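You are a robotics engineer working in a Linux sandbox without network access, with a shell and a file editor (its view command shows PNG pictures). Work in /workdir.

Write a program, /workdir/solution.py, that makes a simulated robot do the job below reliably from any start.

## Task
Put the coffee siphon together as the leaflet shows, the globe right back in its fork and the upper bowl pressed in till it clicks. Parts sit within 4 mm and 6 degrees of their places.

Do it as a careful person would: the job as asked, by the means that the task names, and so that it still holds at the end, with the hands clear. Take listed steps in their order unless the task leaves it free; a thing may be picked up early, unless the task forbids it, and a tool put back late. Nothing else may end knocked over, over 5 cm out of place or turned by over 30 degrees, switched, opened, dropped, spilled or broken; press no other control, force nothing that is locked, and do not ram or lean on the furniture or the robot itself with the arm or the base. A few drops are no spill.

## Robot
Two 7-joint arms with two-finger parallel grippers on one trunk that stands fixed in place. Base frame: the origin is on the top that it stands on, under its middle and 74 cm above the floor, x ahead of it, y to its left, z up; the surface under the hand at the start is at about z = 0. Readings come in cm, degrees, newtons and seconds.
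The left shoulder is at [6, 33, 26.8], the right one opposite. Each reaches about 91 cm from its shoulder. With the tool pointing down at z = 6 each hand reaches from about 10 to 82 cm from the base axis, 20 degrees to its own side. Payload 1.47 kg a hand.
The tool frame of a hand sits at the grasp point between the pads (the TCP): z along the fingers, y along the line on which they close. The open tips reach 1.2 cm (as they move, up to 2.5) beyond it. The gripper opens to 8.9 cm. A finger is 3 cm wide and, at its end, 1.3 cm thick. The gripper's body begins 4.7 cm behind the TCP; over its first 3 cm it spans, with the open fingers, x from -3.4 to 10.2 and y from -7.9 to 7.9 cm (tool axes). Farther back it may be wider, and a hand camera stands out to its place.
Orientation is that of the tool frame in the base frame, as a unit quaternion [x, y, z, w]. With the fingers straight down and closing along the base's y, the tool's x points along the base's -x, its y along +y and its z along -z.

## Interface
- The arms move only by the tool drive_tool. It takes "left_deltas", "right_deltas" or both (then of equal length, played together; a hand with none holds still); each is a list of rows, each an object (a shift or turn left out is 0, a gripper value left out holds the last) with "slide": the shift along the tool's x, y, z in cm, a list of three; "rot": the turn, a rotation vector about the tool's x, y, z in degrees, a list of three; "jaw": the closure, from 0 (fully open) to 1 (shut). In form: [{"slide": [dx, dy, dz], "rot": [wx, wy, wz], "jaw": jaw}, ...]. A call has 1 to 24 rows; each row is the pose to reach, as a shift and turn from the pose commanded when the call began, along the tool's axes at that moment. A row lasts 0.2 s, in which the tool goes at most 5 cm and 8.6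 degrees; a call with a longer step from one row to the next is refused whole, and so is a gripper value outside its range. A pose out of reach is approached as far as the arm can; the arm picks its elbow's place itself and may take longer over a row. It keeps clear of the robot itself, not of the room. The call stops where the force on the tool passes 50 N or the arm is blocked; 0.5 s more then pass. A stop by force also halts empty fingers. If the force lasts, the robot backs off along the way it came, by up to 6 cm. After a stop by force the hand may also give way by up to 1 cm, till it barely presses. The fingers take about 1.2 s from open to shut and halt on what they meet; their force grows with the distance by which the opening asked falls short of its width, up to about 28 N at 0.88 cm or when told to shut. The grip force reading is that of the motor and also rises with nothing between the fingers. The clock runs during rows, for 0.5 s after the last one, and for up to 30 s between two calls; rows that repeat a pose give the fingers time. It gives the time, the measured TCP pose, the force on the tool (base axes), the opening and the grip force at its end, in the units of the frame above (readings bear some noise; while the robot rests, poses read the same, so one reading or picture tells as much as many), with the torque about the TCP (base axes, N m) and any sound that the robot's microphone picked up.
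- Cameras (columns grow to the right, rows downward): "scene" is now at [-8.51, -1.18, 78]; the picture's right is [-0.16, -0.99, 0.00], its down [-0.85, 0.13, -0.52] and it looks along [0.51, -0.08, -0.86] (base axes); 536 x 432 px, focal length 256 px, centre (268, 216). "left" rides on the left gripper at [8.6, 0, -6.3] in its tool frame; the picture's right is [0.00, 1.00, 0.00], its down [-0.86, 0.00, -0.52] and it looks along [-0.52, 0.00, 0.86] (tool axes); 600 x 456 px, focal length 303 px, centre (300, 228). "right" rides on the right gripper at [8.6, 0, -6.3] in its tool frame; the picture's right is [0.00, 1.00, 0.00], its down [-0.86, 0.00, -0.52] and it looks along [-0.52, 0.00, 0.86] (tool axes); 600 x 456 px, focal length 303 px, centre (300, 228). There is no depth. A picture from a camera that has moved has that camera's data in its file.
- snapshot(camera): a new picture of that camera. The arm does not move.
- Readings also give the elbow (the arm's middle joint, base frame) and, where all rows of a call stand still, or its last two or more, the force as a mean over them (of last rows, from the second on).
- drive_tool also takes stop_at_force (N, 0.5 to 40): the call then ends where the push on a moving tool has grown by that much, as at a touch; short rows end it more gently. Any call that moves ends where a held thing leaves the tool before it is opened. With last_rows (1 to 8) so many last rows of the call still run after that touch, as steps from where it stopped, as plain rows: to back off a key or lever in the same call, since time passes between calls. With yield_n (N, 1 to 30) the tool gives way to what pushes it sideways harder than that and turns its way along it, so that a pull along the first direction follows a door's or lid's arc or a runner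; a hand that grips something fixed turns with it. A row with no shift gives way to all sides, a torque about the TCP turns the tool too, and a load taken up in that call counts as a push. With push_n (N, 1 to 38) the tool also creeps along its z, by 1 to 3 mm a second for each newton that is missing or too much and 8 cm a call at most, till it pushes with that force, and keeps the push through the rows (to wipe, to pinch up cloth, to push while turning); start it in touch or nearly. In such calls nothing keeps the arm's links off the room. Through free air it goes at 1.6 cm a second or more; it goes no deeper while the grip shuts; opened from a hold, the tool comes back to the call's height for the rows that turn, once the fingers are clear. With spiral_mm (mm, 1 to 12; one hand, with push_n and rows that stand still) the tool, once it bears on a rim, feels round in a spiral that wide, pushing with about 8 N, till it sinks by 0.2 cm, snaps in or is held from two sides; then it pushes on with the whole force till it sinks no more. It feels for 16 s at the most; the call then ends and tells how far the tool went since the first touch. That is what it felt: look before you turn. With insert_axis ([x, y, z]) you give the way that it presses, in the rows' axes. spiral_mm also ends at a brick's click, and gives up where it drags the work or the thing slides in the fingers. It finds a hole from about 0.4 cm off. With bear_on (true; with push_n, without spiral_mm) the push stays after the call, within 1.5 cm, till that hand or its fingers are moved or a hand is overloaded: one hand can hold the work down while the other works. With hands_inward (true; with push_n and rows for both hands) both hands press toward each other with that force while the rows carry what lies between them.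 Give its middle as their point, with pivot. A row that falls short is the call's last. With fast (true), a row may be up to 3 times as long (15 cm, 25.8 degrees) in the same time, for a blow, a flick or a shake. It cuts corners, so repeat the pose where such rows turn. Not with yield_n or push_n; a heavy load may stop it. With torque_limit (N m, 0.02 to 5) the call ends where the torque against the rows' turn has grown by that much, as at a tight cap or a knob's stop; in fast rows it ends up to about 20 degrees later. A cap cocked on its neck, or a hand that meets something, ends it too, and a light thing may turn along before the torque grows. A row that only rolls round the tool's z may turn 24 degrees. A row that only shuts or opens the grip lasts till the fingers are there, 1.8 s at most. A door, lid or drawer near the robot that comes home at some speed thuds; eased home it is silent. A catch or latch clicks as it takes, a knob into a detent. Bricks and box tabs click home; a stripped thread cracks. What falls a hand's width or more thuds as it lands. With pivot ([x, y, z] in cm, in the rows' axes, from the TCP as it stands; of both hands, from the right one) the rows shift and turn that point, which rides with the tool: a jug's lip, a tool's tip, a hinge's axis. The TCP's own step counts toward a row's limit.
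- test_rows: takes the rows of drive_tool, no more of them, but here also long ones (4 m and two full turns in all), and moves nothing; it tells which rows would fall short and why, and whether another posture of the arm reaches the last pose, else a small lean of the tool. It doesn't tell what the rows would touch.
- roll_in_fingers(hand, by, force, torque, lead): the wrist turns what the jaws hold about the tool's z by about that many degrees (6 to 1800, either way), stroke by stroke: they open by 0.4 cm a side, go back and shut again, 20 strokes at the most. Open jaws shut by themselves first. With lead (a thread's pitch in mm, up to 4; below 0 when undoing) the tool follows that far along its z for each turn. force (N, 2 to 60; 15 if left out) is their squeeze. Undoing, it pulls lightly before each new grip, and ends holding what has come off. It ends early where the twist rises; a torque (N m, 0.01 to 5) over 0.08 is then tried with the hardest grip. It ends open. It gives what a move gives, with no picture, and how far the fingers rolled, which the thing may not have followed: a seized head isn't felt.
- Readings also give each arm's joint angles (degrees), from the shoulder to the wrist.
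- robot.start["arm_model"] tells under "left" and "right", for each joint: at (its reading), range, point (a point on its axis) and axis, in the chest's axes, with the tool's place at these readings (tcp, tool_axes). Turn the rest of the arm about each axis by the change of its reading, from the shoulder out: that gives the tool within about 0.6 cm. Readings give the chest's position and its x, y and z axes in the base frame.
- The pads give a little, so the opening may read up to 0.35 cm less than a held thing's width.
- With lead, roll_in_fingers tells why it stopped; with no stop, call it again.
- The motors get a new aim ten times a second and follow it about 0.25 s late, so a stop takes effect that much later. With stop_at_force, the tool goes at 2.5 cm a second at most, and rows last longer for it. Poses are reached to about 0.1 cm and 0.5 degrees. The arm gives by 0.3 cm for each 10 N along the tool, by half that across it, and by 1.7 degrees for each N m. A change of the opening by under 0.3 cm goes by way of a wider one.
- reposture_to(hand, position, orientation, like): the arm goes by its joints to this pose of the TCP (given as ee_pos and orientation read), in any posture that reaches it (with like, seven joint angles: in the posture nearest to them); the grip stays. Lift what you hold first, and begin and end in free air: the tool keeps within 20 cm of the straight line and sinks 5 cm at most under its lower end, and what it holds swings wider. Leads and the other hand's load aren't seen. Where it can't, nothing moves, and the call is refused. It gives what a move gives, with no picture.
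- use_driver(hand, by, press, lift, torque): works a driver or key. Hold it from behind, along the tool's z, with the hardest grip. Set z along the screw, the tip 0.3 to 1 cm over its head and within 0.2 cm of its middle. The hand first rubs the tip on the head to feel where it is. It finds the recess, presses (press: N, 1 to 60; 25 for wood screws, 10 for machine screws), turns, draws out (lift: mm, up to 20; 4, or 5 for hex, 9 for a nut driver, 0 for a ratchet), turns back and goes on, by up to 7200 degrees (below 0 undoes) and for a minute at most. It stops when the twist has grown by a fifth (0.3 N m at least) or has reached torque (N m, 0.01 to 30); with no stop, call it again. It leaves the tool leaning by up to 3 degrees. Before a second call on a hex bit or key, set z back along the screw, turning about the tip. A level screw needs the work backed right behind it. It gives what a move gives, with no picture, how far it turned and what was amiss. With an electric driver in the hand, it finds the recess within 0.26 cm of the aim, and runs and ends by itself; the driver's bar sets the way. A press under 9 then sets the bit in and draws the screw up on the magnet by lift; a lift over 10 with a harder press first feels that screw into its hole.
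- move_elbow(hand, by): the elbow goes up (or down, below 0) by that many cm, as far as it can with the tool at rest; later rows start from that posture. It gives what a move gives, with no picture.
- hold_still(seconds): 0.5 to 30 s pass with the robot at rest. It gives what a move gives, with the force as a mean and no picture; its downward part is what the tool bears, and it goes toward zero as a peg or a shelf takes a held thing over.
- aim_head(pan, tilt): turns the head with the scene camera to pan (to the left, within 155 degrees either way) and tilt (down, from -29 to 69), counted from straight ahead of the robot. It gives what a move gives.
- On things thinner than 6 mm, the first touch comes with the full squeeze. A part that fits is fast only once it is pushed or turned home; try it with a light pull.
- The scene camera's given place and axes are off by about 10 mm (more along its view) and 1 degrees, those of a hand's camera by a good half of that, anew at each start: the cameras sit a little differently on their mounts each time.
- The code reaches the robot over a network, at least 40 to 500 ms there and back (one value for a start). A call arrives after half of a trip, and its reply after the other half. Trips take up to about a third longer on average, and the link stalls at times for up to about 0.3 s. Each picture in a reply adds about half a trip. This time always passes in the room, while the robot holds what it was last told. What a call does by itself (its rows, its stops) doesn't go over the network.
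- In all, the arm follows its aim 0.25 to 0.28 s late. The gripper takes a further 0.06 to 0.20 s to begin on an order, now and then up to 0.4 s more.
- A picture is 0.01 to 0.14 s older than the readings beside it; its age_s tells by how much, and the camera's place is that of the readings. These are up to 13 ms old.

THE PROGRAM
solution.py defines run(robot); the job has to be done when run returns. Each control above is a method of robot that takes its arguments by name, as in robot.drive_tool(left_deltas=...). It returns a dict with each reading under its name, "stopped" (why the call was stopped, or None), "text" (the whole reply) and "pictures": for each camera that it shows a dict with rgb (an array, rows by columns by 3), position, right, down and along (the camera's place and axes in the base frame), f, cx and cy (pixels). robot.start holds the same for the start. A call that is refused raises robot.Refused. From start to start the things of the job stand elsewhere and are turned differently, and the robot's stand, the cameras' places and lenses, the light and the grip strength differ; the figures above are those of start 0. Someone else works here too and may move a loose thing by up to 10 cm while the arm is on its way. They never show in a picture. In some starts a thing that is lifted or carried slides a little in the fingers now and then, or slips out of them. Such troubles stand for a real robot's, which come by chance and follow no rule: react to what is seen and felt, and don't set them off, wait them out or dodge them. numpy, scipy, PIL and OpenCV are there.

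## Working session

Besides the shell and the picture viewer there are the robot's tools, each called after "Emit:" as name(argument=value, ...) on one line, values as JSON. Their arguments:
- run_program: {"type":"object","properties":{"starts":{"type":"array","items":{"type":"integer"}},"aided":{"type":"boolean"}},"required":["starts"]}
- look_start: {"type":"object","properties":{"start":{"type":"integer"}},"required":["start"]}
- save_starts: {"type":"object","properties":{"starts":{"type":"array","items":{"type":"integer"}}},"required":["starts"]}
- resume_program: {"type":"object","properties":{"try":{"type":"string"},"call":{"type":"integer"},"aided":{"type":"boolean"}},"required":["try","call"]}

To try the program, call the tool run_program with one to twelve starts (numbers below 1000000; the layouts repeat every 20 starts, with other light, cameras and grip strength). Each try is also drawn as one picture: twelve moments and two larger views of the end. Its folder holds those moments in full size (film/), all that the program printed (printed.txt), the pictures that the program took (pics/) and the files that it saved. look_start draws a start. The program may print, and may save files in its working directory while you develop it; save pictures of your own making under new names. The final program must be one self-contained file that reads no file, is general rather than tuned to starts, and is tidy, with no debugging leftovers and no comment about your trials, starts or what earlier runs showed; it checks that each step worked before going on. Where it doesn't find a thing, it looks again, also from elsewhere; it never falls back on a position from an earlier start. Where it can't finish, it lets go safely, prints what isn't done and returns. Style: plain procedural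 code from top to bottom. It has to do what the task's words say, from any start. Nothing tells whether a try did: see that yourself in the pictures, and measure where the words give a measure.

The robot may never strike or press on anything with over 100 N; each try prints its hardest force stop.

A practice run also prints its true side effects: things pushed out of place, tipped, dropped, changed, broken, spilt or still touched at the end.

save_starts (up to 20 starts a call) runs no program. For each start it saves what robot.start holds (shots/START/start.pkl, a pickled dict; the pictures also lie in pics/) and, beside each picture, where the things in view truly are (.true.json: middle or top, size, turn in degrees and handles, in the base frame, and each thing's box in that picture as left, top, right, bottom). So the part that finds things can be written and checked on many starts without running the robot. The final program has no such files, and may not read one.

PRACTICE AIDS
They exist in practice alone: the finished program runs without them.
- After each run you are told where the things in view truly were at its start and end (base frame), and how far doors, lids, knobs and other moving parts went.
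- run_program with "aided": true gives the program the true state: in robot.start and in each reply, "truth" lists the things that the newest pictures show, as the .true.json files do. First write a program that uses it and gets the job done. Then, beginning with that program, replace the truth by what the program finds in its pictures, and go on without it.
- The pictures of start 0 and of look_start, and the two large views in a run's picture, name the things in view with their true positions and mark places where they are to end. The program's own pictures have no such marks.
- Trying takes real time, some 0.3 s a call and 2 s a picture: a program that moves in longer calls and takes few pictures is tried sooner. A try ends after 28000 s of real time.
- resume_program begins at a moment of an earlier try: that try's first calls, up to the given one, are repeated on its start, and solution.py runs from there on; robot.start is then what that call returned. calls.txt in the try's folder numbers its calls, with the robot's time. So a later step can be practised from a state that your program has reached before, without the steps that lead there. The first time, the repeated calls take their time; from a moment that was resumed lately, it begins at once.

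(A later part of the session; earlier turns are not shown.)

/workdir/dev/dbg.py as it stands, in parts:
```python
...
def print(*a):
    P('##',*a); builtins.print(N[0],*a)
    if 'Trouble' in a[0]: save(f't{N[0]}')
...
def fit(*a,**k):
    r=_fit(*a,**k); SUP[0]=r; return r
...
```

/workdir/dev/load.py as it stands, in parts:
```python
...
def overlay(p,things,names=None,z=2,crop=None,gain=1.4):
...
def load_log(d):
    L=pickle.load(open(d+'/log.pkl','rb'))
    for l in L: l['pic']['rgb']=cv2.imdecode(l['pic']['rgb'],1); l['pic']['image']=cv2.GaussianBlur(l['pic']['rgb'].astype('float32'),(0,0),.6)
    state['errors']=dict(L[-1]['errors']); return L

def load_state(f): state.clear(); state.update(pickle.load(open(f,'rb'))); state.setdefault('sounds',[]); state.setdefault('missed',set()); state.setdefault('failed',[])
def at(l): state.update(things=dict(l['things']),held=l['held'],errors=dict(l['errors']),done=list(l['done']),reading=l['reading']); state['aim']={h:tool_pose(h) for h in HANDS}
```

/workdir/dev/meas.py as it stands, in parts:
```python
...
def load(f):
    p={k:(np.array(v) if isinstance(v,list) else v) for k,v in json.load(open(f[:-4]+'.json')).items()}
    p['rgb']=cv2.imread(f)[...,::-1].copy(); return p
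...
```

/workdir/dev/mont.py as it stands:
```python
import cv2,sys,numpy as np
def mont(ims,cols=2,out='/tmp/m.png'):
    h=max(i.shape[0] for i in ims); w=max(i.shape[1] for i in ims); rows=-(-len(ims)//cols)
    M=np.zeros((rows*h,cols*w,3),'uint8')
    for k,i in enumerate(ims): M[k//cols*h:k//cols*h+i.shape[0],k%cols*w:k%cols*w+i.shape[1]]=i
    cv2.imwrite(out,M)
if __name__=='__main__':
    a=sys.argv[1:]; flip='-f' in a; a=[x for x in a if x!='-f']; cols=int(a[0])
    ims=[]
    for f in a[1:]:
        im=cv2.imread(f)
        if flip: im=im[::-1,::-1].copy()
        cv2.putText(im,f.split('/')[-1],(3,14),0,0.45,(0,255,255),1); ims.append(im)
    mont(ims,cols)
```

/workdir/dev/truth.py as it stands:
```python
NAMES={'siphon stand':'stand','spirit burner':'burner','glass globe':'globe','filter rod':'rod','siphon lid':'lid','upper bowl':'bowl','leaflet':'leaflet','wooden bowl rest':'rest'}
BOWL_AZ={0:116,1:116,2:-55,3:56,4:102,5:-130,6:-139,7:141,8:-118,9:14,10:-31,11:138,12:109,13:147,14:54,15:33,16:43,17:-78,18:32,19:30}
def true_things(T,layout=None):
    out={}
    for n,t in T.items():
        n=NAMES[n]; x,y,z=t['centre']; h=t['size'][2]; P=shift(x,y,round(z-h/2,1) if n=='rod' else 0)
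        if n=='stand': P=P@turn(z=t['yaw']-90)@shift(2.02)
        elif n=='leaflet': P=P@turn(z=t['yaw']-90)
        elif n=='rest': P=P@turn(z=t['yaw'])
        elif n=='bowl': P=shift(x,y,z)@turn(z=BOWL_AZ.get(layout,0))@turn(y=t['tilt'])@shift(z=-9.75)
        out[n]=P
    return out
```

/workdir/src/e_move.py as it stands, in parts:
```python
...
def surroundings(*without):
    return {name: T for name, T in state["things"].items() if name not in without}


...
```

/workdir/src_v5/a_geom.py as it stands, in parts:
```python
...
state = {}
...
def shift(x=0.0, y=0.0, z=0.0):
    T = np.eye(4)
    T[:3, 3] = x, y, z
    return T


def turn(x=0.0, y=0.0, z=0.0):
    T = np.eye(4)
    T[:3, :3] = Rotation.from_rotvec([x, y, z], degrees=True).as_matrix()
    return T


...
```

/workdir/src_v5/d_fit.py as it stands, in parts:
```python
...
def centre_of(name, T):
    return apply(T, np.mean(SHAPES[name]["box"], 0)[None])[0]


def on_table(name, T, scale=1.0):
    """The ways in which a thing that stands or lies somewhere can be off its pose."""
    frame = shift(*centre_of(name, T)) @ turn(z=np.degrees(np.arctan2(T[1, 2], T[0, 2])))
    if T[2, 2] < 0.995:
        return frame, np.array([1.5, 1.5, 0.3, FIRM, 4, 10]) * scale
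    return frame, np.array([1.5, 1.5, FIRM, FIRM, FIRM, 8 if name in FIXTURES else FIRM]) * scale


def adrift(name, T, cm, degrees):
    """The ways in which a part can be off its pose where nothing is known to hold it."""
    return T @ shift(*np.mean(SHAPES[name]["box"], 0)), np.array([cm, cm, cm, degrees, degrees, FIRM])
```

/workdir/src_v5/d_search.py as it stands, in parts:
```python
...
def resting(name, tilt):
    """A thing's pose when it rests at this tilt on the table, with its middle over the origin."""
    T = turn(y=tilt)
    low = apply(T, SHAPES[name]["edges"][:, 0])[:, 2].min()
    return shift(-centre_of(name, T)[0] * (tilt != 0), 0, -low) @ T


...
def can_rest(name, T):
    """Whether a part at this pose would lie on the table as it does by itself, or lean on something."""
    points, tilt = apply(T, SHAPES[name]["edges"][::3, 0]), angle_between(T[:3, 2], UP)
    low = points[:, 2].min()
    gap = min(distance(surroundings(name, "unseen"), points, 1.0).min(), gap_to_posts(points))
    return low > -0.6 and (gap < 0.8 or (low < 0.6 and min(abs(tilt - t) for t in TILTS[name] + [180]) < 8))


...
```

```bash
cd /workdir; cat src/d_fit.py; cat src/b_shapes.py; cat runs/039_start258/log.txt | cut -c1-220 | head -120
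```

```text
# ---------------------------------------------------------------- fitting shapes to the edges in pictures

FIRM = 1e-3
CAMERA_SLACK = {"scene": (1.5, 1.5, 2, 1.5, 1.5, 1.5), "left": (0.7, 0.7, 0.7, 0.8, 0.8, 0.8),
                "right": (0.7, 0.7, 0.7, 0.8, 0.8, 0.8)}


def as_picture(camera, shot):
    """What is kept of a shot: the image, the camera, and the robot's parts that hide things in it."""
    pose = shift(*shot["position"])
    pose[:3, :3] = Rotation.from_matrix(np.array([shot["right"], shot["down"], shot["along"]]).T).as_matrix()
    hiding = [MAST[:-1] if camera in HANDS else MAST[:-7] * [1, 1, 1, 0.7]]
    for hand in HANDS:
        balls = finger_balls(opening(hand)) if hand == camera else hand_balls(opening(hand))
        hiding += [moved(tool_pose(hand), balls[balls[:, 3] > 0] + [0, 0, 0, 0.35]), column_balls(hand),
                   arm_balls(*chain(hand, joints(hand)))[0]]
    return {"camera": camera, "pose": pose, "f": shot["f"], "centre": np.array([shot["cx"], shot["cy"]]) - 0.5,
            "image": cv2.GaussianBlur(shot["rgb"].astype(np.float32), (0, 0), 0.6), "hiding": np.concatenate(hiding)}


def camera_pose(picture):
    return picture["pose"] @ from_twist(state["errors"][picture["camera"]])


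def project(picture, points):
    """Pixels of points, and the points in the camera's frame."""
    local = apply(inverse(camera_pose(picture)), points)
    return picture["centre"] + picture["f"] * local[..., :2] / np.maximum(local[..., 2:], 0.5), local


def in_picture(picture, points, border=6):
    pixels, local = project(picture, points)
    size = np.array(picture["image"].shape[1::-1])
    return (pixels > border).all(-1) & (pixels < size - 1 - border).all(-1) & (local[..., 2] > 2)


def in_sight(eye, points, things, balls, start=0.3):
    """Which points neither the opaque parts of the things nor the balls hide from the eye (or eyes)."""
    way, length = unit(eye - points), np.linalg.norm(eye - points, axis=1)
    along = way @ balls[:, :3].T - np.sum(way * points, 1)[:, None]
    squared = np.sum(balls[:, :3] ** 2, 1) - 2 * points @ balls[:, :3].T + np.sum(points ** 2, 1)[:, None]
    seen = ~((squared - along ** 2 < balls[:, 3] ** 2) & (along > 0) & (along < length[:, None] - 1)).any(1)
    gone, busy = np.full(len(points), float(start)), np.flatnonzero(seen)
    for _ in range(22):
        if not len(busy):
            break
        d = distance(things, points[busy] + way[busy] * gone[busy, None], 1.5, opaque_only=True)
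        seen[busy[d < -0.02]] = False
        gone[busy] += np.maximum(d, 0.25)
        busy = busy[(d >= -0.02) & (gone[busy] < np.minimum(length[busy] - 2, 40))]
    return seen


def outline(name, T, eye):
    """Indices of the edge samples that a thing turns toward an eye."""
    edges = SHAPES[name]["edges"]
    facing = np.einsum("nkj,nj->nk", edges[:, 2:], apply(inverse(T), eye[None]) - edges[:, 0]) > 0
    sharp = np.sum(edges[:, 2] * edges[:, 3], 1) < 0.5
    return np.flatnonzero((facing[:, 0] != facing[:, 1]) | (facing.all(1) & sharp))


def contours(pictures, name, things):
    """For each picture, the indices of a thing's edge samples that show in it."""
    points, eyes, found = apply(things[name], SHAPES[name]["edges"][:, 0]), [], []
    for picture in pictures:
        eye = camera_pose(picture)[:3, 3]
        index = outline(name, things[name], eye)
        index = index[in_picture(picture, points[index])]
        found.append(index[in_sight(eye, points[index], {}, picture["hiding"])])
        eyes.append(np.tile(eye, (len(found[-1]), 1)))
    seen = in_sight(np.concatenate(eyes), points[np.concatenate(found)], things, np.zeros((0, 4)))
    return [index[part] for index, part in zip(found, np.split(seen, np.cumsum([len(i) for i in found])))]


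def find_edges(picture, name, T, index, reach):
    """For each edge sample: how far across the edge the picture shows it, how clearly, and the way across.

    Offsets are in pixels, or in coarser steps where the thing is close.
    """
    edges = SHAPES[name]["edges"][index]
    points, turned = apply(T, edges[:, 0]), edges[:, 1:] @ T[:3, :3].T
    pixels, local = project(picture, points)
    along = project(picture, points + 0.35 * turned[:, 0])[0] - pixels
    zoom = np.maximum(picture["f"] / local[:, 2:] / 13, 1)
    spacing, along = np.linalg.norm(along, axis=1), unit(along) * zoom
    across = along[:, ::-1] * [1, -1]
    outward = project(picture, points + 0.1 * (turned[:, 1] + turned[:, 2]))[0] - pixels
    across *= np.where(np.sum(across * outward, 1) < 0, -1, 1)[:, None]
    steps = np.arange(-reach - 2, reach + 2.01, 0.5)
    profile = 0
    for offset in (-1.5, 0, 1.5):
        at = (pixels + offset * along)[:, None] + steps[:, None] * across[:, None]
        profile = profile + cv2.remap(picture["image"], at.astype(np.float32), None, cv2.INTER_LINEAR,
                                      borderMode=cv2.BORDER_REPLICATE) / 3
    level = profile.mean((1, 2))[:, None] + 20
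    slope = profile[:, 4:-2] - profile[:, 2:-4]
    facing = np.einsum("nkj,nj->nk", turned[:, 1:], camera_pose(picture)[:3, 3] - points) > 0
    colour = SHAPES[name]["colour"][index, None]
    unlikely = (colour == DARK) & (facing[:, :1] != facing[:, 1:]) & (slope.sum(2) < 0)
    strength = np.linalg.norm(slope, axis=2) * np.where(unlikely, 0.4, 1)
    line = np.linalg.norm(profile[:, 3:-3] - (profile[:, :-6] + profile[:, 6:]) / 2, axis=2)
    strength = np.where(colour == GLASS, line, strength) / level
    middle = strength[:, 1:-1]
    peaks = (middle >= strength[:, :-2]) & (middle >= strength[:, 2:])
    k = np.argmax(peaks * np.sqrt(middle) * np.exp(-0.7 * (steps[4:-4] / reach) ** 2), 1)
    rows = np.arange(len(k))
    a, b, c = (strength[rows, k + i] for i in range(3))
    offset = steps[4:-4][k] + np.clip(0.25 * (c - a) / np.maximum(2 * b - a - c, 1e-6), -0.5, 0.5)
    clarity = peaks[rows, k] * b ** 2 / (b ** 2 + 0.07 ** 2)
    share = np.minimum(spacing / 4, 1) * np.where(colour[:, 0] == GLASS, 0.5, 1)
    pull = np.c_[across, -np.sum(across * local[:, :2], 1) / local[:, 2]] * picture["f"] / local[:, 2:] / zoom ** 2
    return offset, clarity, share, pull, points, local


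def fit(pictures, things, loose, reaches=(6, 4, 3, 2, 2), cameras=()):
    """Move the loose things, and mend the named cameras' errors, till the edges match the pictures.

    loose: for each name a frame, and how far the thing may shift and turn along that frame's axes.
    In each picture an outline may also lie a little aside, or be a little too wide.
    Returns the poses and, for each loose thing, the share of its edges found and how many were looked for.
    """
    first, things, names = dict(things), dict(things), list(loose)
    slack = np.concatenate([loose[n][1] for n in names] + [CAMERA_SLACK[c] for c in cameras])
    x = np.concatenate([np.zeros(6 * len(names))] + [state["errors"][c] for c in cameras])
    for round_no, reach in enumerate(reaches):
        if round_no % 3 == 0:
            samples = {name: contours(pictures, name, things) for name in names}
        groups = []
        for name in names:
            for picture, index in zip(pictures, samples[name]):
                if len(index) < 5:
                    continue
                offset, clarity, share, pull, points, local = find_edges(picture, name, things[name], index, reach)
                frame, k = loose[name][0], 6 * names.index(name)
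                g = pull @ camera_pose(picture)[:3, :3].T @ frame[:3, :3]
                J = np.zeros((len(index), len(x) + 3))
                J[:, k:k + 6] = np.c_[g, np.radians(np.cross(apply(inverse(frame), points) - x[k:k + 3], g))]
                if picture["camera"] in cameras:
                    k = 6 * (len(names) + cameras.index(picture["camera"]))
                    J[:, k:k + 6] = -np.c_[pull, np.radians(np.cross(local, pull))]
                J[:, -3:] = np.c_[0.4 * unit(pull[:, :2]), np.full(len(index), 0.4)]
                groups.append({"name": name, "J": J, "offset": offset, "left": offset,
                               "weight": clarity * share, "share": share.sum()})
        step = np.zeros(len(x))
        for scale in np.geomspace(reach / 2, max(reach / 5, 0.5), 4):
            H, b = np.diag(slack ** -2.0), -x / slack ** 2
            for group in groups:
                weighted = group["J"].T * (group["weight"] / (1 + (group["left"] / scale) ** 2) ** 2 / (2 * scale) ** 2)
                A = weighted @ np.c_[group["J"], group["offset"]]
                group["own"] = np.linalg.solve(A[-3:, -4:-1] + np.eye(3), A[-3:])
                A = A[:-3] - A[:-3, -4:-1] @ group["own"]
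                H, b = H + A[:, :-4], b + A[:, -1]
            step = np.linalg.solve(H, b)
            for group in groups:
                own = group["own"][:, -1] - group["own"][:, :-4] @ step
                group["left"] = group["offset"] - group["J"] @ np.r_[step, own]
        x = x + step
        for k, name in enumerate(names):
            things[name] = loose[name][0] @ from_twist(x[6 * k:6 * k + 6]) @ inverse(loose[name][0]) @ first[name]
        for k, camera in enumerate(cameras, len(names)):
            state["errors"][camera] = x[6 * k:6 * k + 6]
    support = {}
    for name in names:
        own = [group for group in groups if group["name"] == name]
        sought = sum(group["share"] for group in own)
        support[name] = sum(g["weight"] @ np.exp(-g["left"] ** 2 / 1.3) for g in own) / max(sought, 1), sought
    return things, support


def centre_of(name, T):
    return apply(T, np.mean(SHAPES[name]["box"], 0)[None])[0]


def on_table(name, T, scale=1.0):
    """The ways in which a thing that stands or lies somewhere can be off its pose."""
    frame = shift(*centre_of(name, T)) @ turn(z=np.degrees(np.arctan2(T[1, 2], T[0, 2])))
    if T[2, 2] < 0.995:
        return frame, np.array([1.5, 1.5, 0.3, FIRM, 4, 10]) * scale
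    return frame, np.array([1.5, 1.5, FIRM, FIRM, FIRM, 8 if name in FIXTURES else FIRM]) * scale


def adrift(name, T, cm, degrees):
    """The ways in which a part can be off its pose where nothing is known to hold it."""
    return T @ shift(*np.mean(SHAPES[name]["box"], 0)), np.array([cm, cm, cm, degrees, degrees, FIRM])


# The stand's frame lies under its ring, with x out of the fork; a part's lies at its lower end.
BASE_TOP, RING_TOP, FORK_TOP, COLLAR_LOW, GLOBE_TOP = 1.4, 1.95, 16.55, 9.65, 11.2
COLLAR_RADIUS, BOWL_SEAT, BOWL_RIM, REST_TOP, LID_SEAT = 2.46, 9.5, 19.5, 10.4, 0.7
ROD_SEAT, ROD_TOP, ROD_SUNK = 4.5, 12.3, 1.4
ROD_IN_REST = shift(4.5, 0, REST_TOP - ROD_SEAT)
PARTS = ("burner", "globe", "bowl", "rod", "lid")
FIXTURES = ("stand", "rest", "leaflet")
BOARD = shift(9.63, 0, 0.58) @ turn(y=-30)

SHAPES = {
    "stand": shape(
        prism(mirrored(arc(4.15, 3.22, 3.05, 0, 95) + arc(-8.15, 2.14, 3.05, 95, 180)), 0, BASE_TOP, DARK),
        lathe([(2.7, BASE_TOP), (3.1, BASE_TOP), (3.1, 1.85), (3, RING_TOP), (2.8, RING_TOP), (2.7, 1.85)], STEEL),
        lathe([(0, BASE_TOP), (0.56, BASE_TOP), (0.56, 4.5), (0.85, 4.5), (1.3, 6), (1.3, 13), (0.88, 15), (0.56, 15),
               (0.56, 16.8), (0.85, 16.95), (0.85, 17.4), (0.65, 17.7), (0, 17.7)], STEEL, shift(-8.2)),
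        prism(mirrored(arc(0, 0, 1.97, 180, 90) + [(2.65, 1.97), (3.4, 2.3), (3.4, 3), (-1.8, 3), (-4.2, 1.1),
                                                   (-9.45, 1.1)]), FORK_TOP - 0.6, FORK_TOP, STEEL)),
    "burner": shape(
        lathe([(0, 0), (2.3, 0), (2.48, 0.18), (2.48, 2.4), (2.32, 2.62), (1.15, 3.23), (1.15, 3.6), (0.62, 3.6),
               (0.62, 4), (0.4, 4), (0.4, 4.4), (0.22, 4.6), (0, 4.6)], WARM)),
    "globe": shape(
        lathe([(1.65, COLLAR_LOW), (COLLAR_RADIUS, COLLAR_LOW), (COLLAR_RADIUS, GLOBE_TOP), (1.65, GLOBE_TOP)], DARK),
        lathe([(0, 0)] + arc(0, 3.8, 3.88, -77, 63, 14) + [(1.76, COLLAR_LOW), (0, COLLAR_LOW)], GLASS)),
    "bowl": shape(
        lathe([(0, 7.75), (1.3, 7.75), (1.55, 8.35), (1.58, BOWL_SEAT), (2.08, BOWL_SEAT), (2.08, 10.2), (0, 10.2)],
              DARK),
        lathe([(0, 0), (0.58, 0), (0.58, 7.75), (0, 7.75)], GLASS),
        lathe([(0, 10.2), (1.2, 10.2), (2.58, 11.25), (2.92, 12.6), (2.92, BOWL_RIM), (0, BOWL_RIM)], GLASS)),
    "rod": shape(
        lathe([(0, 0), (0.3, 0), (0.3, ROD_SEAT), (0.85, 4.7), (1.03, 5.3), (0.72, 6.3), (0.43, 6.8), (0.45, 10),
               (0.67, 10.6), (0.65, 12.1), (0.5, ROD_TOP), (0, ROD_TOP)], WHITE)),
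    "lid": shape(
        lathe([(0, 0), (2.3, 0), (2.58, LID_SEAT), (3.05, LID_SEAT), (3.07, 0.95), (2.9, 1.08), (0.72, 1.3),
               (0.88, 1.85), (0.88, 2.95), (0.75, 3.1), (0, 3.1)], DARK)),
    "rest": shape(
        block(-7.6, 7.6, -4, 4, 0, 0.6, WARM), block(-7, 7, -3.2, 3.2, 8.65, REST_TOP, WARM),
        block(-7, -6, -3.2, 3.2, 0.6, 8.65, WARM), block(6, 7, -3.2, 3.2, 0.6, 8.65, WARM)),
    "leaflet": shape(
        block(-0.2, 0, -21, 21, 0, 30, PALE, BOARD), block(-9.65, 9.65, -21, 21, 0, 0.5, PALE),
        *[prism([(-8.5, 0.5), (9, 0.5), (-2.5, 20)], y - 0.15, y + 0.15, PALE, turn(x=90)) for y in (-14, 14)]),
    "unseen": shape(
        prism(mirrored([(100, 90), (-30, 90), (-30, 34)] + arc(6, 33, 16, 175, -175, 16) + [(-30, 32)]), 0, 27, PALE)),
}


[38 t83 p9] survey [] stand[22.6  9.7  8.9]@0 rest[39.4 20.3  5.2]@0 leaflet[-15.7  10.9  13.3]@0 burner[12.8  1.8  2.3]@0 lid[43.6  2.3  1.5]@0 globe[ 19.9 -15.3   5.6]@0 bowl[54.6  3.2  2.5]@79 rod[43.5 22.1 12. ]@0 re
[38 t83 p9] INSTALL burner real 192
[38 t83 p9]  take burner right cost 8.5 tilt 42 w 7.5
[45 t120 p11]   confirm burner:0.83/95 [ 0.15 -0.11  0.  ] err[-0.05  0.01  0.  ] tilt 0.0/0
[48 t124 p12]   confirm burner:0.81/93 [ 0.04 -0.02  0.  ] err[-0.01 -0.02  0.  ] tilt 0.0/0
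[51 t133 p12]   lifted w4.87 g26.9 F[0.7, -0.1, -0.1] M[0.03, -0.01, 0.01] z11.51
[55 t142 p13]   brought 1.1 0.0 w4.87 g27.0 F[0.2, 0.0, -0.8] M[0.0, -0.03, 0.02] z10.07
[72 t171 p20]   measure True 3 burner:0.84/172 stand:0.70/1391 slid [ 0.09 -0.06 -0.02 -0.38] host [ 0.09 -0.06  0.05] err[-0.03  0.01  0.01] tilt 6.4/7
[80 t181 p22]   measure True 2 burner:0.80/82 stand:0.67/667 slid [0.01 0.   0.   0.05] host [-0.   -0.03 -0.03] err[-0.    0.02  0.09] tilt 6.9/7
[85 t187 p22]     drive_tool right w4.87 g27.5 F[-0.1, 0.5, 0.1] M[0.03, -0.02, 0.0] z5.05 stopped in row 7 (right hand): the force on the tool changed by as much as was asked; the  []
[86 t189 p22]   insert True w4.87 g27.0 F[0.9, -0.7, 0.6] M[-0.02, 0.0, -0.02] z5.05 off [-0.11 -0.02  0.01 -0.19  0.09]
[92 t197 p24]   in_place burner True 2 burner:0.77/115 [ 0.02 -0.13  0.05] 0.7 err[-0.09 -0.03  0.07] tilt 0.7/0
[101 t216 p26] INSTALL globe real 359
[101 t216 p26]  take globe right cost 7.4 tilt -0 w 7.5
[110 t236 p28]   confirm globe:0.66/151 [0.15 0.03 0.  ] err[-0.09  0.07 -0.01] tilt 0.0/0
[113 t239 p29]    confirm raised globe:0.13/155
[113 t239 p29] ## Trouble: the globe is not where it was.
[157 t331 p40]   recognise stand True 1 stand:0.75/2763
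[157 t331 p40]   recognise rest True 1 rest:0.67/2115
[157 t331 p40]   recognise leaflet True 1 leaflet:0.48/1689
[157 t331 p40]   in_place burner True 11 burner:0.68/516 [ 0.05 -0.1  -0.05] 2.0 err[-0.14  0.06 -0.02] tilt 2.0/0
[157 t331 p40]   recognise lid True 1 lid:0.80/431
[157 t331 p40]   recognise bowl True 1 bowl:0.51/660
[157 t331 p40]   recognise rod True 1 rod:0.59/352
[157 t331 p40]   recognise globe True 8 globe:0.39/174
[169 t367 p43]   recognise globe False 5 globe:0.26/318
[181 t407 p46]   recognise globe False 5 globe:0.23/281
[181 t407 p46]   examined globe False globe:0.23/281  [20.6, -15.4, 3.6]
[232 t533 p56]   recognise stand True 1 stand:0.74/4946
[232 t533 p56]   recognise rest True 1 rest:0.66/3868
[232 t533 p56]   recognise leaflet True 1 leaflet:0.49/2781
[232 t533 p56]   in_place burner True 21 burner:0.68/877 [ 0.06 -0.07 -0.08] 3.1 err[-0.14  0.09 -0.06] tilt 3.1/0
[232 t533 p56]   recognise lid True 1 lid:0.78/771
[232 t533 p56]   recognise bowl True 1 bowl:0.49/1208
[232 t533 p56]   recognise rod True 1 rod:0.58/660
[232 t533 p56]   recognise globe True 7 globe:0.31/1417
[246 t580 p59]   recognise globe False 5 globe:0.25/319
[259 t618 p62]   recognise globe False 5 globe:0.05/322
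[259 t618 p62]   examined globe False globe:0.05/322  [20.6, -15.4, 3.6]
[259 t618 p62] survey ['burner'] stand[22.6  9.7  8.9]@0 rest[39.4 20.3  5.2]@0 leaflet[-15.7  11.1  13.3]@0 burner[23.7  8.1  3.7]@0 lid[43.6  2.3  1.5]@0 bowl[54.6  3.2  2.4]@79 rod[43.5 22.1 12. ]@0 real 830
[259 t618 p62] INSTALL globe real 830
[259 t618 p62] ## Trouble: the globe is nowhere to be seen.
[303 t708 p73]   recognise stand True 1 stand:0.76/2634
[303 t708 p73]   recognise rest True 1 rest:0.65/1960
[303 t708 p73]   recognise leaflet True 1 leaflet:0.49/1874
[303 t708 p73]   in_place burner True 11 burner:0.66/494 [ 0.01 -0.13 -0.07] 1.2 err[-0.18  0.03 -0.04] tilt 1.2/0
[303 t708 p73]   recognise lid True 1 lid:0.79/408
[303 t708 p73]   recognise bowl True 1 bowl:0.51/643
[303 t708 p73]   recognise rod True 1 rod:0.56/303
[303 t708 p73]   recognise globe True 7 globe:0.34/567
[315 t744 p76]   recognise globe False 5 globe:0.39/358
[315 t744 p76]   examined globe False globe:0.39/358  [20.6, -15.4, 3.6]
[365 t862 p87]   recognise stand True 1 stand:0.76/5235
[365 t862 p87]   recognise rest True 1 rest:0.65/3975
[365 t862 p87]   recognise leaflet True 1 leaflet:0.48/3330
[365 t862 p87]   in_place burner True 22 burner:0.67/977 [ 0.03 -0.12 -0.06] 1.3 err[-0.17  0.04 -0.04] tilt 1.3/0
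[365 t862 p87]   recognise lid True 1 lid:0.79/782
[365 t862 p87]   recognise bowl True 1 bowl:0.49/1232
[365 t862 p87]   recognise rod True 1 rod:0.55/649
[365 t862 p87]   recognise globe True 7 globe:0.36/1080
[375 t902 p90]   recognise globe False 5 globe:0.51/324
[387 t932 p93]   recognise globe False 5 globe:0.08/313
[387 t932 p93]   examined globe False globe:0.08/313  [20.6, -15.4, 3.6]
[387 t932 p93] survey ['burner'] stand[22.6  9.7  8.9]@0 rest[39.4 20.3  5.2]@0 leaflet[-15.7  11.1  13.3]@0 burner[23.7  8.1  3.7]@0 lid[43.6  2.3  1.5]@0 bowl[54.6  3.2  2.5]@80 rod[43.5 22.1 12. ]@0 real 1200
[387 t932 p93] INSTALL globe real 1200
[387 t932 p93] ## Trouble: the globe is nowhere to be seen.
[428 t1024 p104]   recognise stand True 1 stand:0.74/2658
[428 t1024 p104]   recognise rest True 1 rest:0.65/1894
[428 t1024 p104]   recognise leaflet True 1 leaflet:0.50/1685
[428 t1024 p104]   in_place burner True 11 burner:0.69/483 [ 0.06 -0.08 -0.04] 2.1 err[-0.14  0.05 -0.02] tilt 2.1/0
[428 t1024 p104]   recognise lid True 1 lid:0.81/401
[428 t1024 p104]   recognise bowl True 1 bowl:0.50/631
[428 t1024 p104]   recognise rod True 1 rod:0.59/309
[428 t1024 p104]   recognise globe True 7 globe:0.62/46
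[440 t1061 p107]   recognise globe False 5 globe:0.38/352
[453 t1100 p110]   recognise globe False 5 globe:0.15/306
[453 t1100 p110]   examined globe False globe:0.15/306  [20.6, -15.4, 3.6]
[495 t1198 p119]   recognise stand True 1 stand:0.73/4436
[495 t1198 p119]   recognise rest True 1 rest:0.66/3309
[495 t1198 p119]   recognise leaflet True 1 leaflet:0.49/2745
[495 t1198 p119]   in_place burner True 20 burner:0.66/810 [ 0.04 -0.06 -0.09] 1.8 err[-0.16  0.07 -0.07] tilt 1.8/0
[495 t1198 p119]   recognise lid True 1 lid:0.77/712
[495 t1198 p119]   recognise bowl True 1 bowl:0.51/1085
[495 t1198 p119]   recognise rod True 1 rod:0.57/508
[495 t1198 p119]   recognise globe True 7 globe:0.39/181
[507 t1242 p122]   recognise globe False 5 globe:0.23/318
[507 t1242 p122]   examined globe False globe:0.23/318  [20.6, -15.4, 3.6]
[507 t1242 p122] survey ['burner'] stand[22.6  9.7  8.9]@0 rest[39.4 20.3  5.2]@0 leaflet[-15.7  11.1  13.3]@0 burner[23.7  8.   3.7]@0 lid[43.6  2.3  1.5]@0 bowl[54.6  3.2  2.4]@79 rod[43.5 22.1 12. ]@0 real 1522
[507 t1242 p122] INSTALL globe real 1522
[507 t1242 p122] ## Trouble: the globe is nowhere to be seen.
[548 t1325 p133]   recognise stand True 1 stand:0.75/2769
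[548 t1325 p133]   recognise rest True 1 rest:0.66/2088
[548 t1325 p133]   recognise leaflet True 1 leaflet:0.50/1793
[548 t1325 p133]   in_place burner True 11 burner:0.65/536 [ 0.02 -0.13 -0.07] 0.7 err[-0.17  0.03 -0.04] tilt 0.7/0
[548 t1325 p133]   recognise lid True 1 lid:0.80/443
[548 t1325 p133]   recognise bowl True 1 bowl:0.51/649
[548 t1325 p133]   recognise rod True 1 rod:0.57/311
[548 t1325 p133]   recognise globe True 7 globe:0.34/732
[558 t1352 p136]   recognise globe False 5 globe:0.14/303
[569 t1380 p139]   recognise globe False 5 globe:0.12/297
[569 t1380 p139]   examined globe False globe:0.12/297  [20.6, -15.4, 3.6]
[613 t1481 p150]   recognise stand True 1 stand:0.76/5428
[613 t1481 p150]   recognise rest True 1 rest:0.66/4136
[613 t1481 p150]   recognise leaflet True 1 leaflet:0.49/3192
[613 t1481 p150]   in_place burner True 22 burner:0.67/1013 [ 0.03 -0.12 -0.06] 0.9 err[-0.16  0.02 -0.04] tilt 0.9/0
[613 t1481 p150]   recognise lid True 1 lid:0.81/794
[613 t1481 p150]   recognise bowl True 1 bowl:0.50/1202
[613 t1481 p150]   recognise rod True 1 rod:0.58/658
[613 t1481 p150]   recognise globe True 7 globe:0.32/1361
[624 t1514 p153]   recognise globe False 5 globe:0.34/298
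[635 t1542 p156]   recognise globe False 5 globe:0.08/315
[635 t1542 p156]   examined globe False globe:0.08/315  [20.6, -15.4, 3.6]
[635 t1542 p156] survey ['burner'] stand[22.6  9.7  8.9]@0 rest[39.4 20.3  5.2]@0 leaflet[-15.7  11.1  13.3]@0 burner[23.7  8.   3.7]@0 lid[43.6  2.3  1.5]@0 bowl[54.6  3.2  2.5]@80 rod[43.5 22.1 12. ]@0 real 1860
[635 t1542 p156] INSTALL globe real 1860
[635 t1542 p156] ## Trouble: the globe is nowhere to be seen.
[675 t1623 p167]   recognise stand True 1 stand:0.74/2492
[675 t1623 p167]   recognise rest True 1 rest:0.66/2013
[675 t1623 p167]   recognise leaflet True 1 leaflet:0.47/1694
[675 t1623 p167]   in_place burner True 11 burner:0.69/431 [ 0.06 -0.08 -0.08] 2.1 err[-0.14  0.07 -0.06] tilt 2.1/0
[675 t1623 p167]   recognise lid True 1 lid:0.80/406
```

```bash
cd /workdir; cat > /tmp/a.py <<'E'
exec(open('/workdir/dev/load.py').read())
d='runs/039_start258'; load_state(d+'/state_t259.pkl'); L=load_log(d)
for i in (26,27,28,40,41,42,43): print(i,L[i]['pic']['camera'],L[i]['truth']['globe'])
ims=[]
for i in (26,27,28,40,41,42,56,57,58):
    at(L[i]); p=L[i]['pic']; c=np.array([20.6,-15.4,3.6])
    ims.append(overlay(p,L[i]['things'],['stand'],2,(c,240),1.2))
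cv2.imwrite('/tmp/v.png',np.vstack([np.hstack(ims[k:k+3]) for k in (0,3,6)]))
E
OMP_NUM_THREADS=1 python /tmp/a.py
```

```text
26 scene {'name': 'glass globe', 'centre': [20.1, -15.3, 5.6], 'size': [8.0, 8.0, 11.2], 'yaw': -129.0, 'tilt': 0, 'foot_top_z': [0.0, 11.2]}
27 right {'name': 'glass globe', 'centre': [20.1, -15.3, 5.6], 'size': [8.0, 8.0, 11.2], 'yaw': -129.0, 'tilt': 0, 'foot_top_z': [0.0, 11.2]}
28 right {'name': 'glass globe', 'centre': [20.6, -15.4, 3.6], 'size': [8.0, 8.0, 11.2], 'yaw': -61.0, 'tilt': 102, 'foot_top_z': [-3.1, 10.3]}
40 right {'name': 'glass globe', 'centre': [20.6, -15.4, 3.6], 'size': [8.0, 8.0, 11.2], 'yaw': -61.0, 'tilt': 102, 'foot_top_z': [-3.1, 10.3]}
41 right {'name': 'glass globe', 'centre': [20.6, -15.4, 3.6], 'size': [8.0, 8.0, 11.2], 'yaw': -61.0, 'tilt': 102, 'foot_top_z': [-3.1, 10.3]}
42 right {'name': 'glass globe', 'centre': [20.6, -15.4, 3.6], 'size': [8.0, 8.0, 11.2], 'yaw': -61.0, 'tilt': 102, 'foot_top_z': [-3.1, 10.3]}
43 right {'name': 'glass globe', 'centre': [20.6, -15.4, 3.6], 'size': [8.0, 8.0, 11.2], 'yaw': -61.0, 'tilt': 102, 'foot_top_z': [-3.1, 10.3]}
```

View /tmp/v.png

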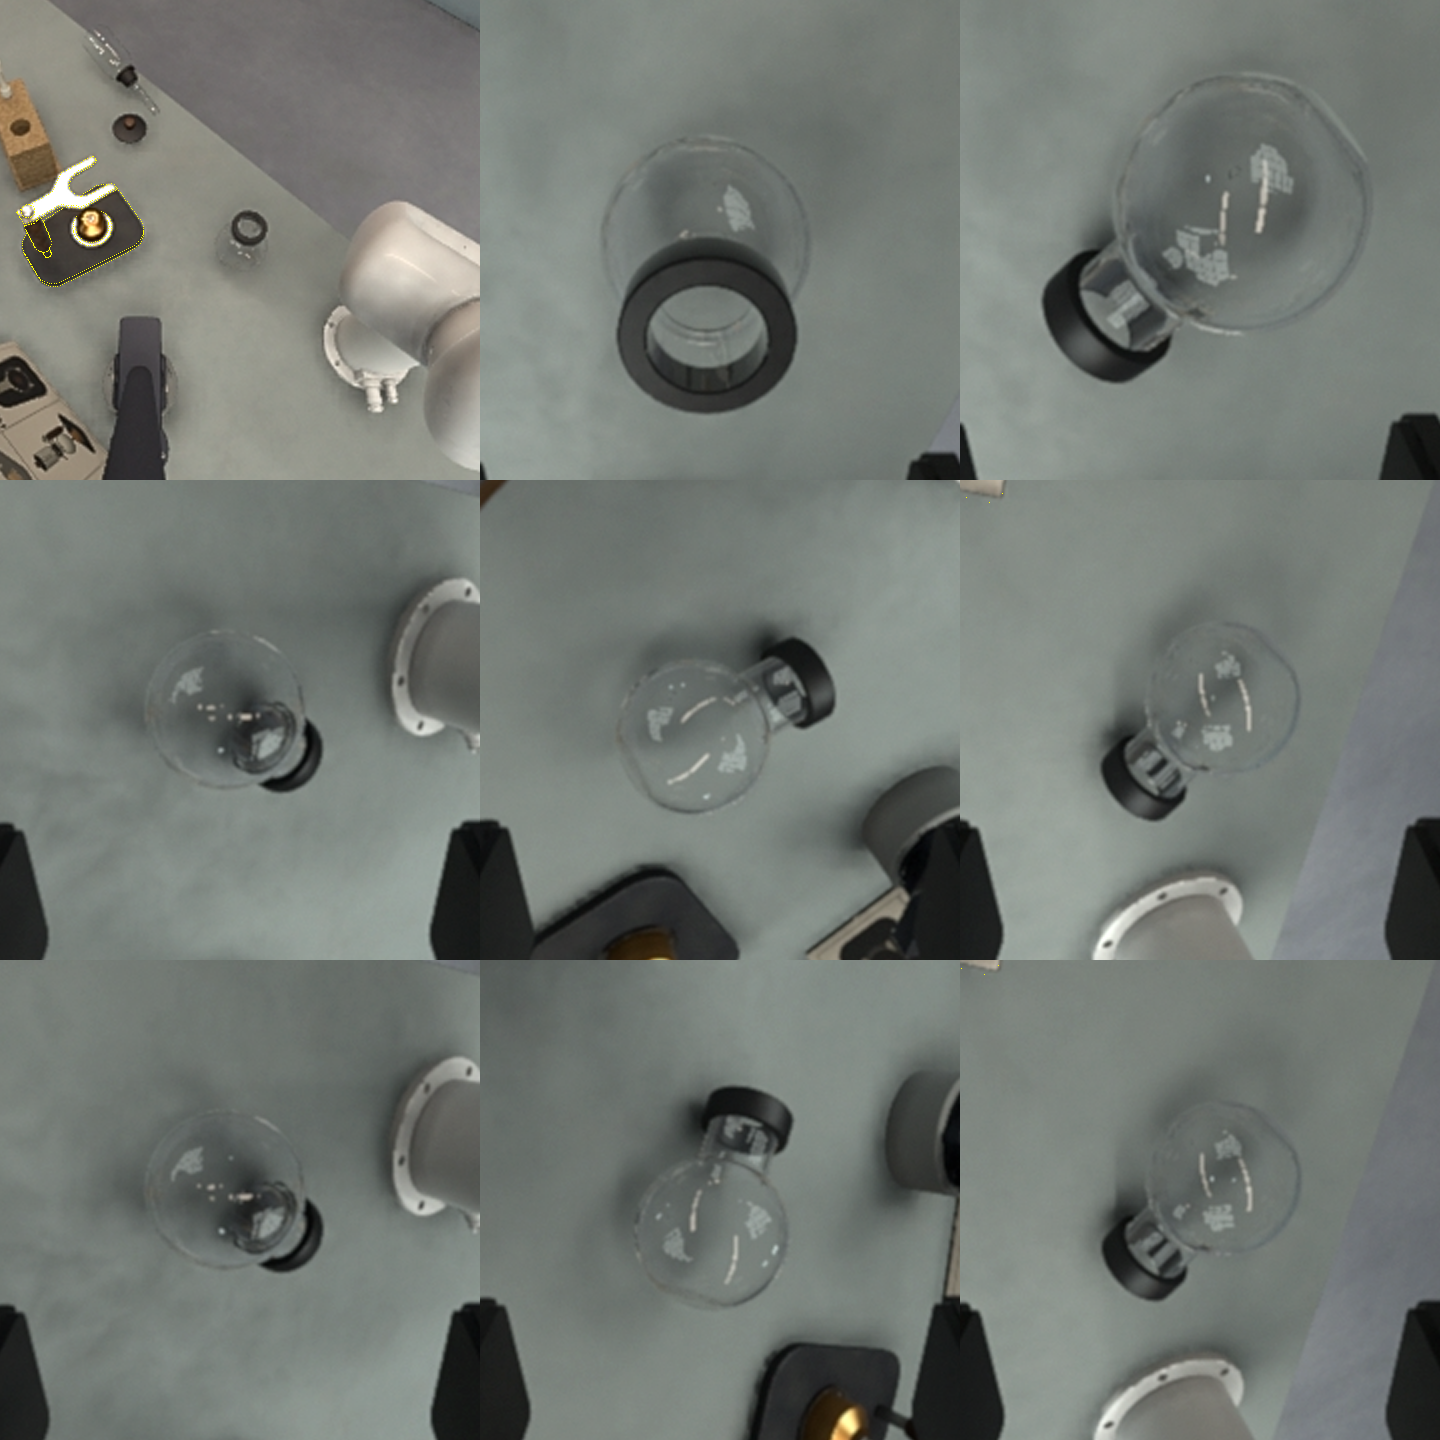

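```bash
cd /workdir; cat > /tmp/a.py <<'E'
exec(open('/workdir/dev/load.py').read())
d='runs/039_start258'; load_state(d+'/state_t259.pkl'); L=load_log(d)
ims=[]
for i0 in (40,56,73,87,104,119):
    at(L[i0]); ps=[L[i]['pic'] for i in range(i0,i0+3)]; T0=state['things'].get('globe')
    print(i0,'guess',centre_of('globe',T0),T0[:3,2])
    th=surroundings('unseen'); best=None
    for a in range(0,360,20):
        T=shift(20.6,-15.4)@turn(z=a)@resting('globe',102)
        f,s=fit(ps,{**th,'globe':T},{'globe':on_table('globe',T,2)},(10,7,5,3,2,2))
        if best is None or s['globe'][0]>best[0][0]: best=s['globe'],f['globe']
    f,s=fit(ps,{**th,'globe':best[1]},{'globe':adrift('globe',best[1],1.5,12)},(10,7,5,3,2,2))
    print('  best',best[0],centre_of('globe',best[1]),best[1][:3,2],'adrift',s,centre_of('globe',f['globe']),f['globe'][:3,2],can_rest('globe',best[1]))
    if i0 in(40,56):
        ims+=[overlay(p,{**th,'globe':f['globe']},['globe'],3,(np.array([20.6,-15.4,3.6]),240),1.2) for p in ps]
cv2.imwrite('/tmp/v.png',np.vstack([np.hstack(ims[k:k+3]) for k in (0,3)]))
E
OMP_NUM_THREADS=1 python /tmp/a.py
```

```text
40 guess [ 20.41 -15.4    3.59] [-0.95 -0.25 -0.2 ]
  best (np.float64(0.47784476172002355), np.float64(327.4626491879692)) [ 20.49 -15.41   3.58] [-0.95 -0.24 -0.2 ] adrift {'globe': (np.float64(0.477001140069327), np.float64(327.31616104903867))} [ 20.49 -15.41   3.58] [-0.95 -0.24 -0.2 ] True
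56 guess [ 20.39 -15.41   3.58] [-0.95 -0.25 -0.2 ]
  best (np.float64(0.47894454884894183), np.float64(328.8689068793335)) [ 20.53 -15.36   3.63] [-0.95 -0.25 -0.2 ] adrift {'globe': (np.float64(0.47398488356340923), np.float64(328.89623170072394))} [ 20.53 -15.37   3.63] [-0.95 -0.25 -0.2 ] True
73 guess [ 20.4  -15.43   3.58] [-0.95 -0.25 -0.19]
  best (np.float64(0.49124965457994085), np.float64(344.6956050656812)) [ 20.52 -15.41   3.59] [-0.95 -0.24 -0.2 ] adrift {'globe': (np.float64(0.4915395921066268), np.float64(343.7373330378557))} [ 20.52 -15.41   3.59] [-0.95 -0.24 -0.2 ] True
87 guess [ 20.41 -15.4    3.57] [-0.95 -0.25 -0.19]
  best (np.float64(0.507188156538756), np.float64(324.46910736784685)) [ 20.53 -15.4    3.6 ] [-0.95 -0.24 -0.2 ] adrift {'globe': (np.float64(0.5058221529217006), np.float64(323.997737547111))} [ 20.53 -15.4    3.6 ] [-0.95 -0.24 -0.2 ] True
104 guess [ 20.41 -15.41   3.61] [-0.95 -0.25 -0.2 ]
  best (np.float64(0.5083452779301134), np.float64(341.2630829419731)) [ 20.53 -15.42   3.58] [-0.95 -0.24 -0.2 ] adrift {'globe': (np.float64(0.5074635684427864), np.float64(340.4805479643195))} [ 20.53 -15.42   3.58] [-0.95 -0.24 -0.2 ] True
119 guess [ 20.4  -15.41   3.56] [-0.95 -0.24 -0.2 ]
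  best (np.float64(0.48591406156197564), np.float64(316.0200100271292)) [ 20.56 -15.41   3.54] [-0.95 -0.25 -0.21] adrift {'globe': (np.float64(0.48543978834287466), np.float64(315.81657277077557))} [ 20.56 -15.41   3.54] [-0.95 -0.25 -0.21] True
```

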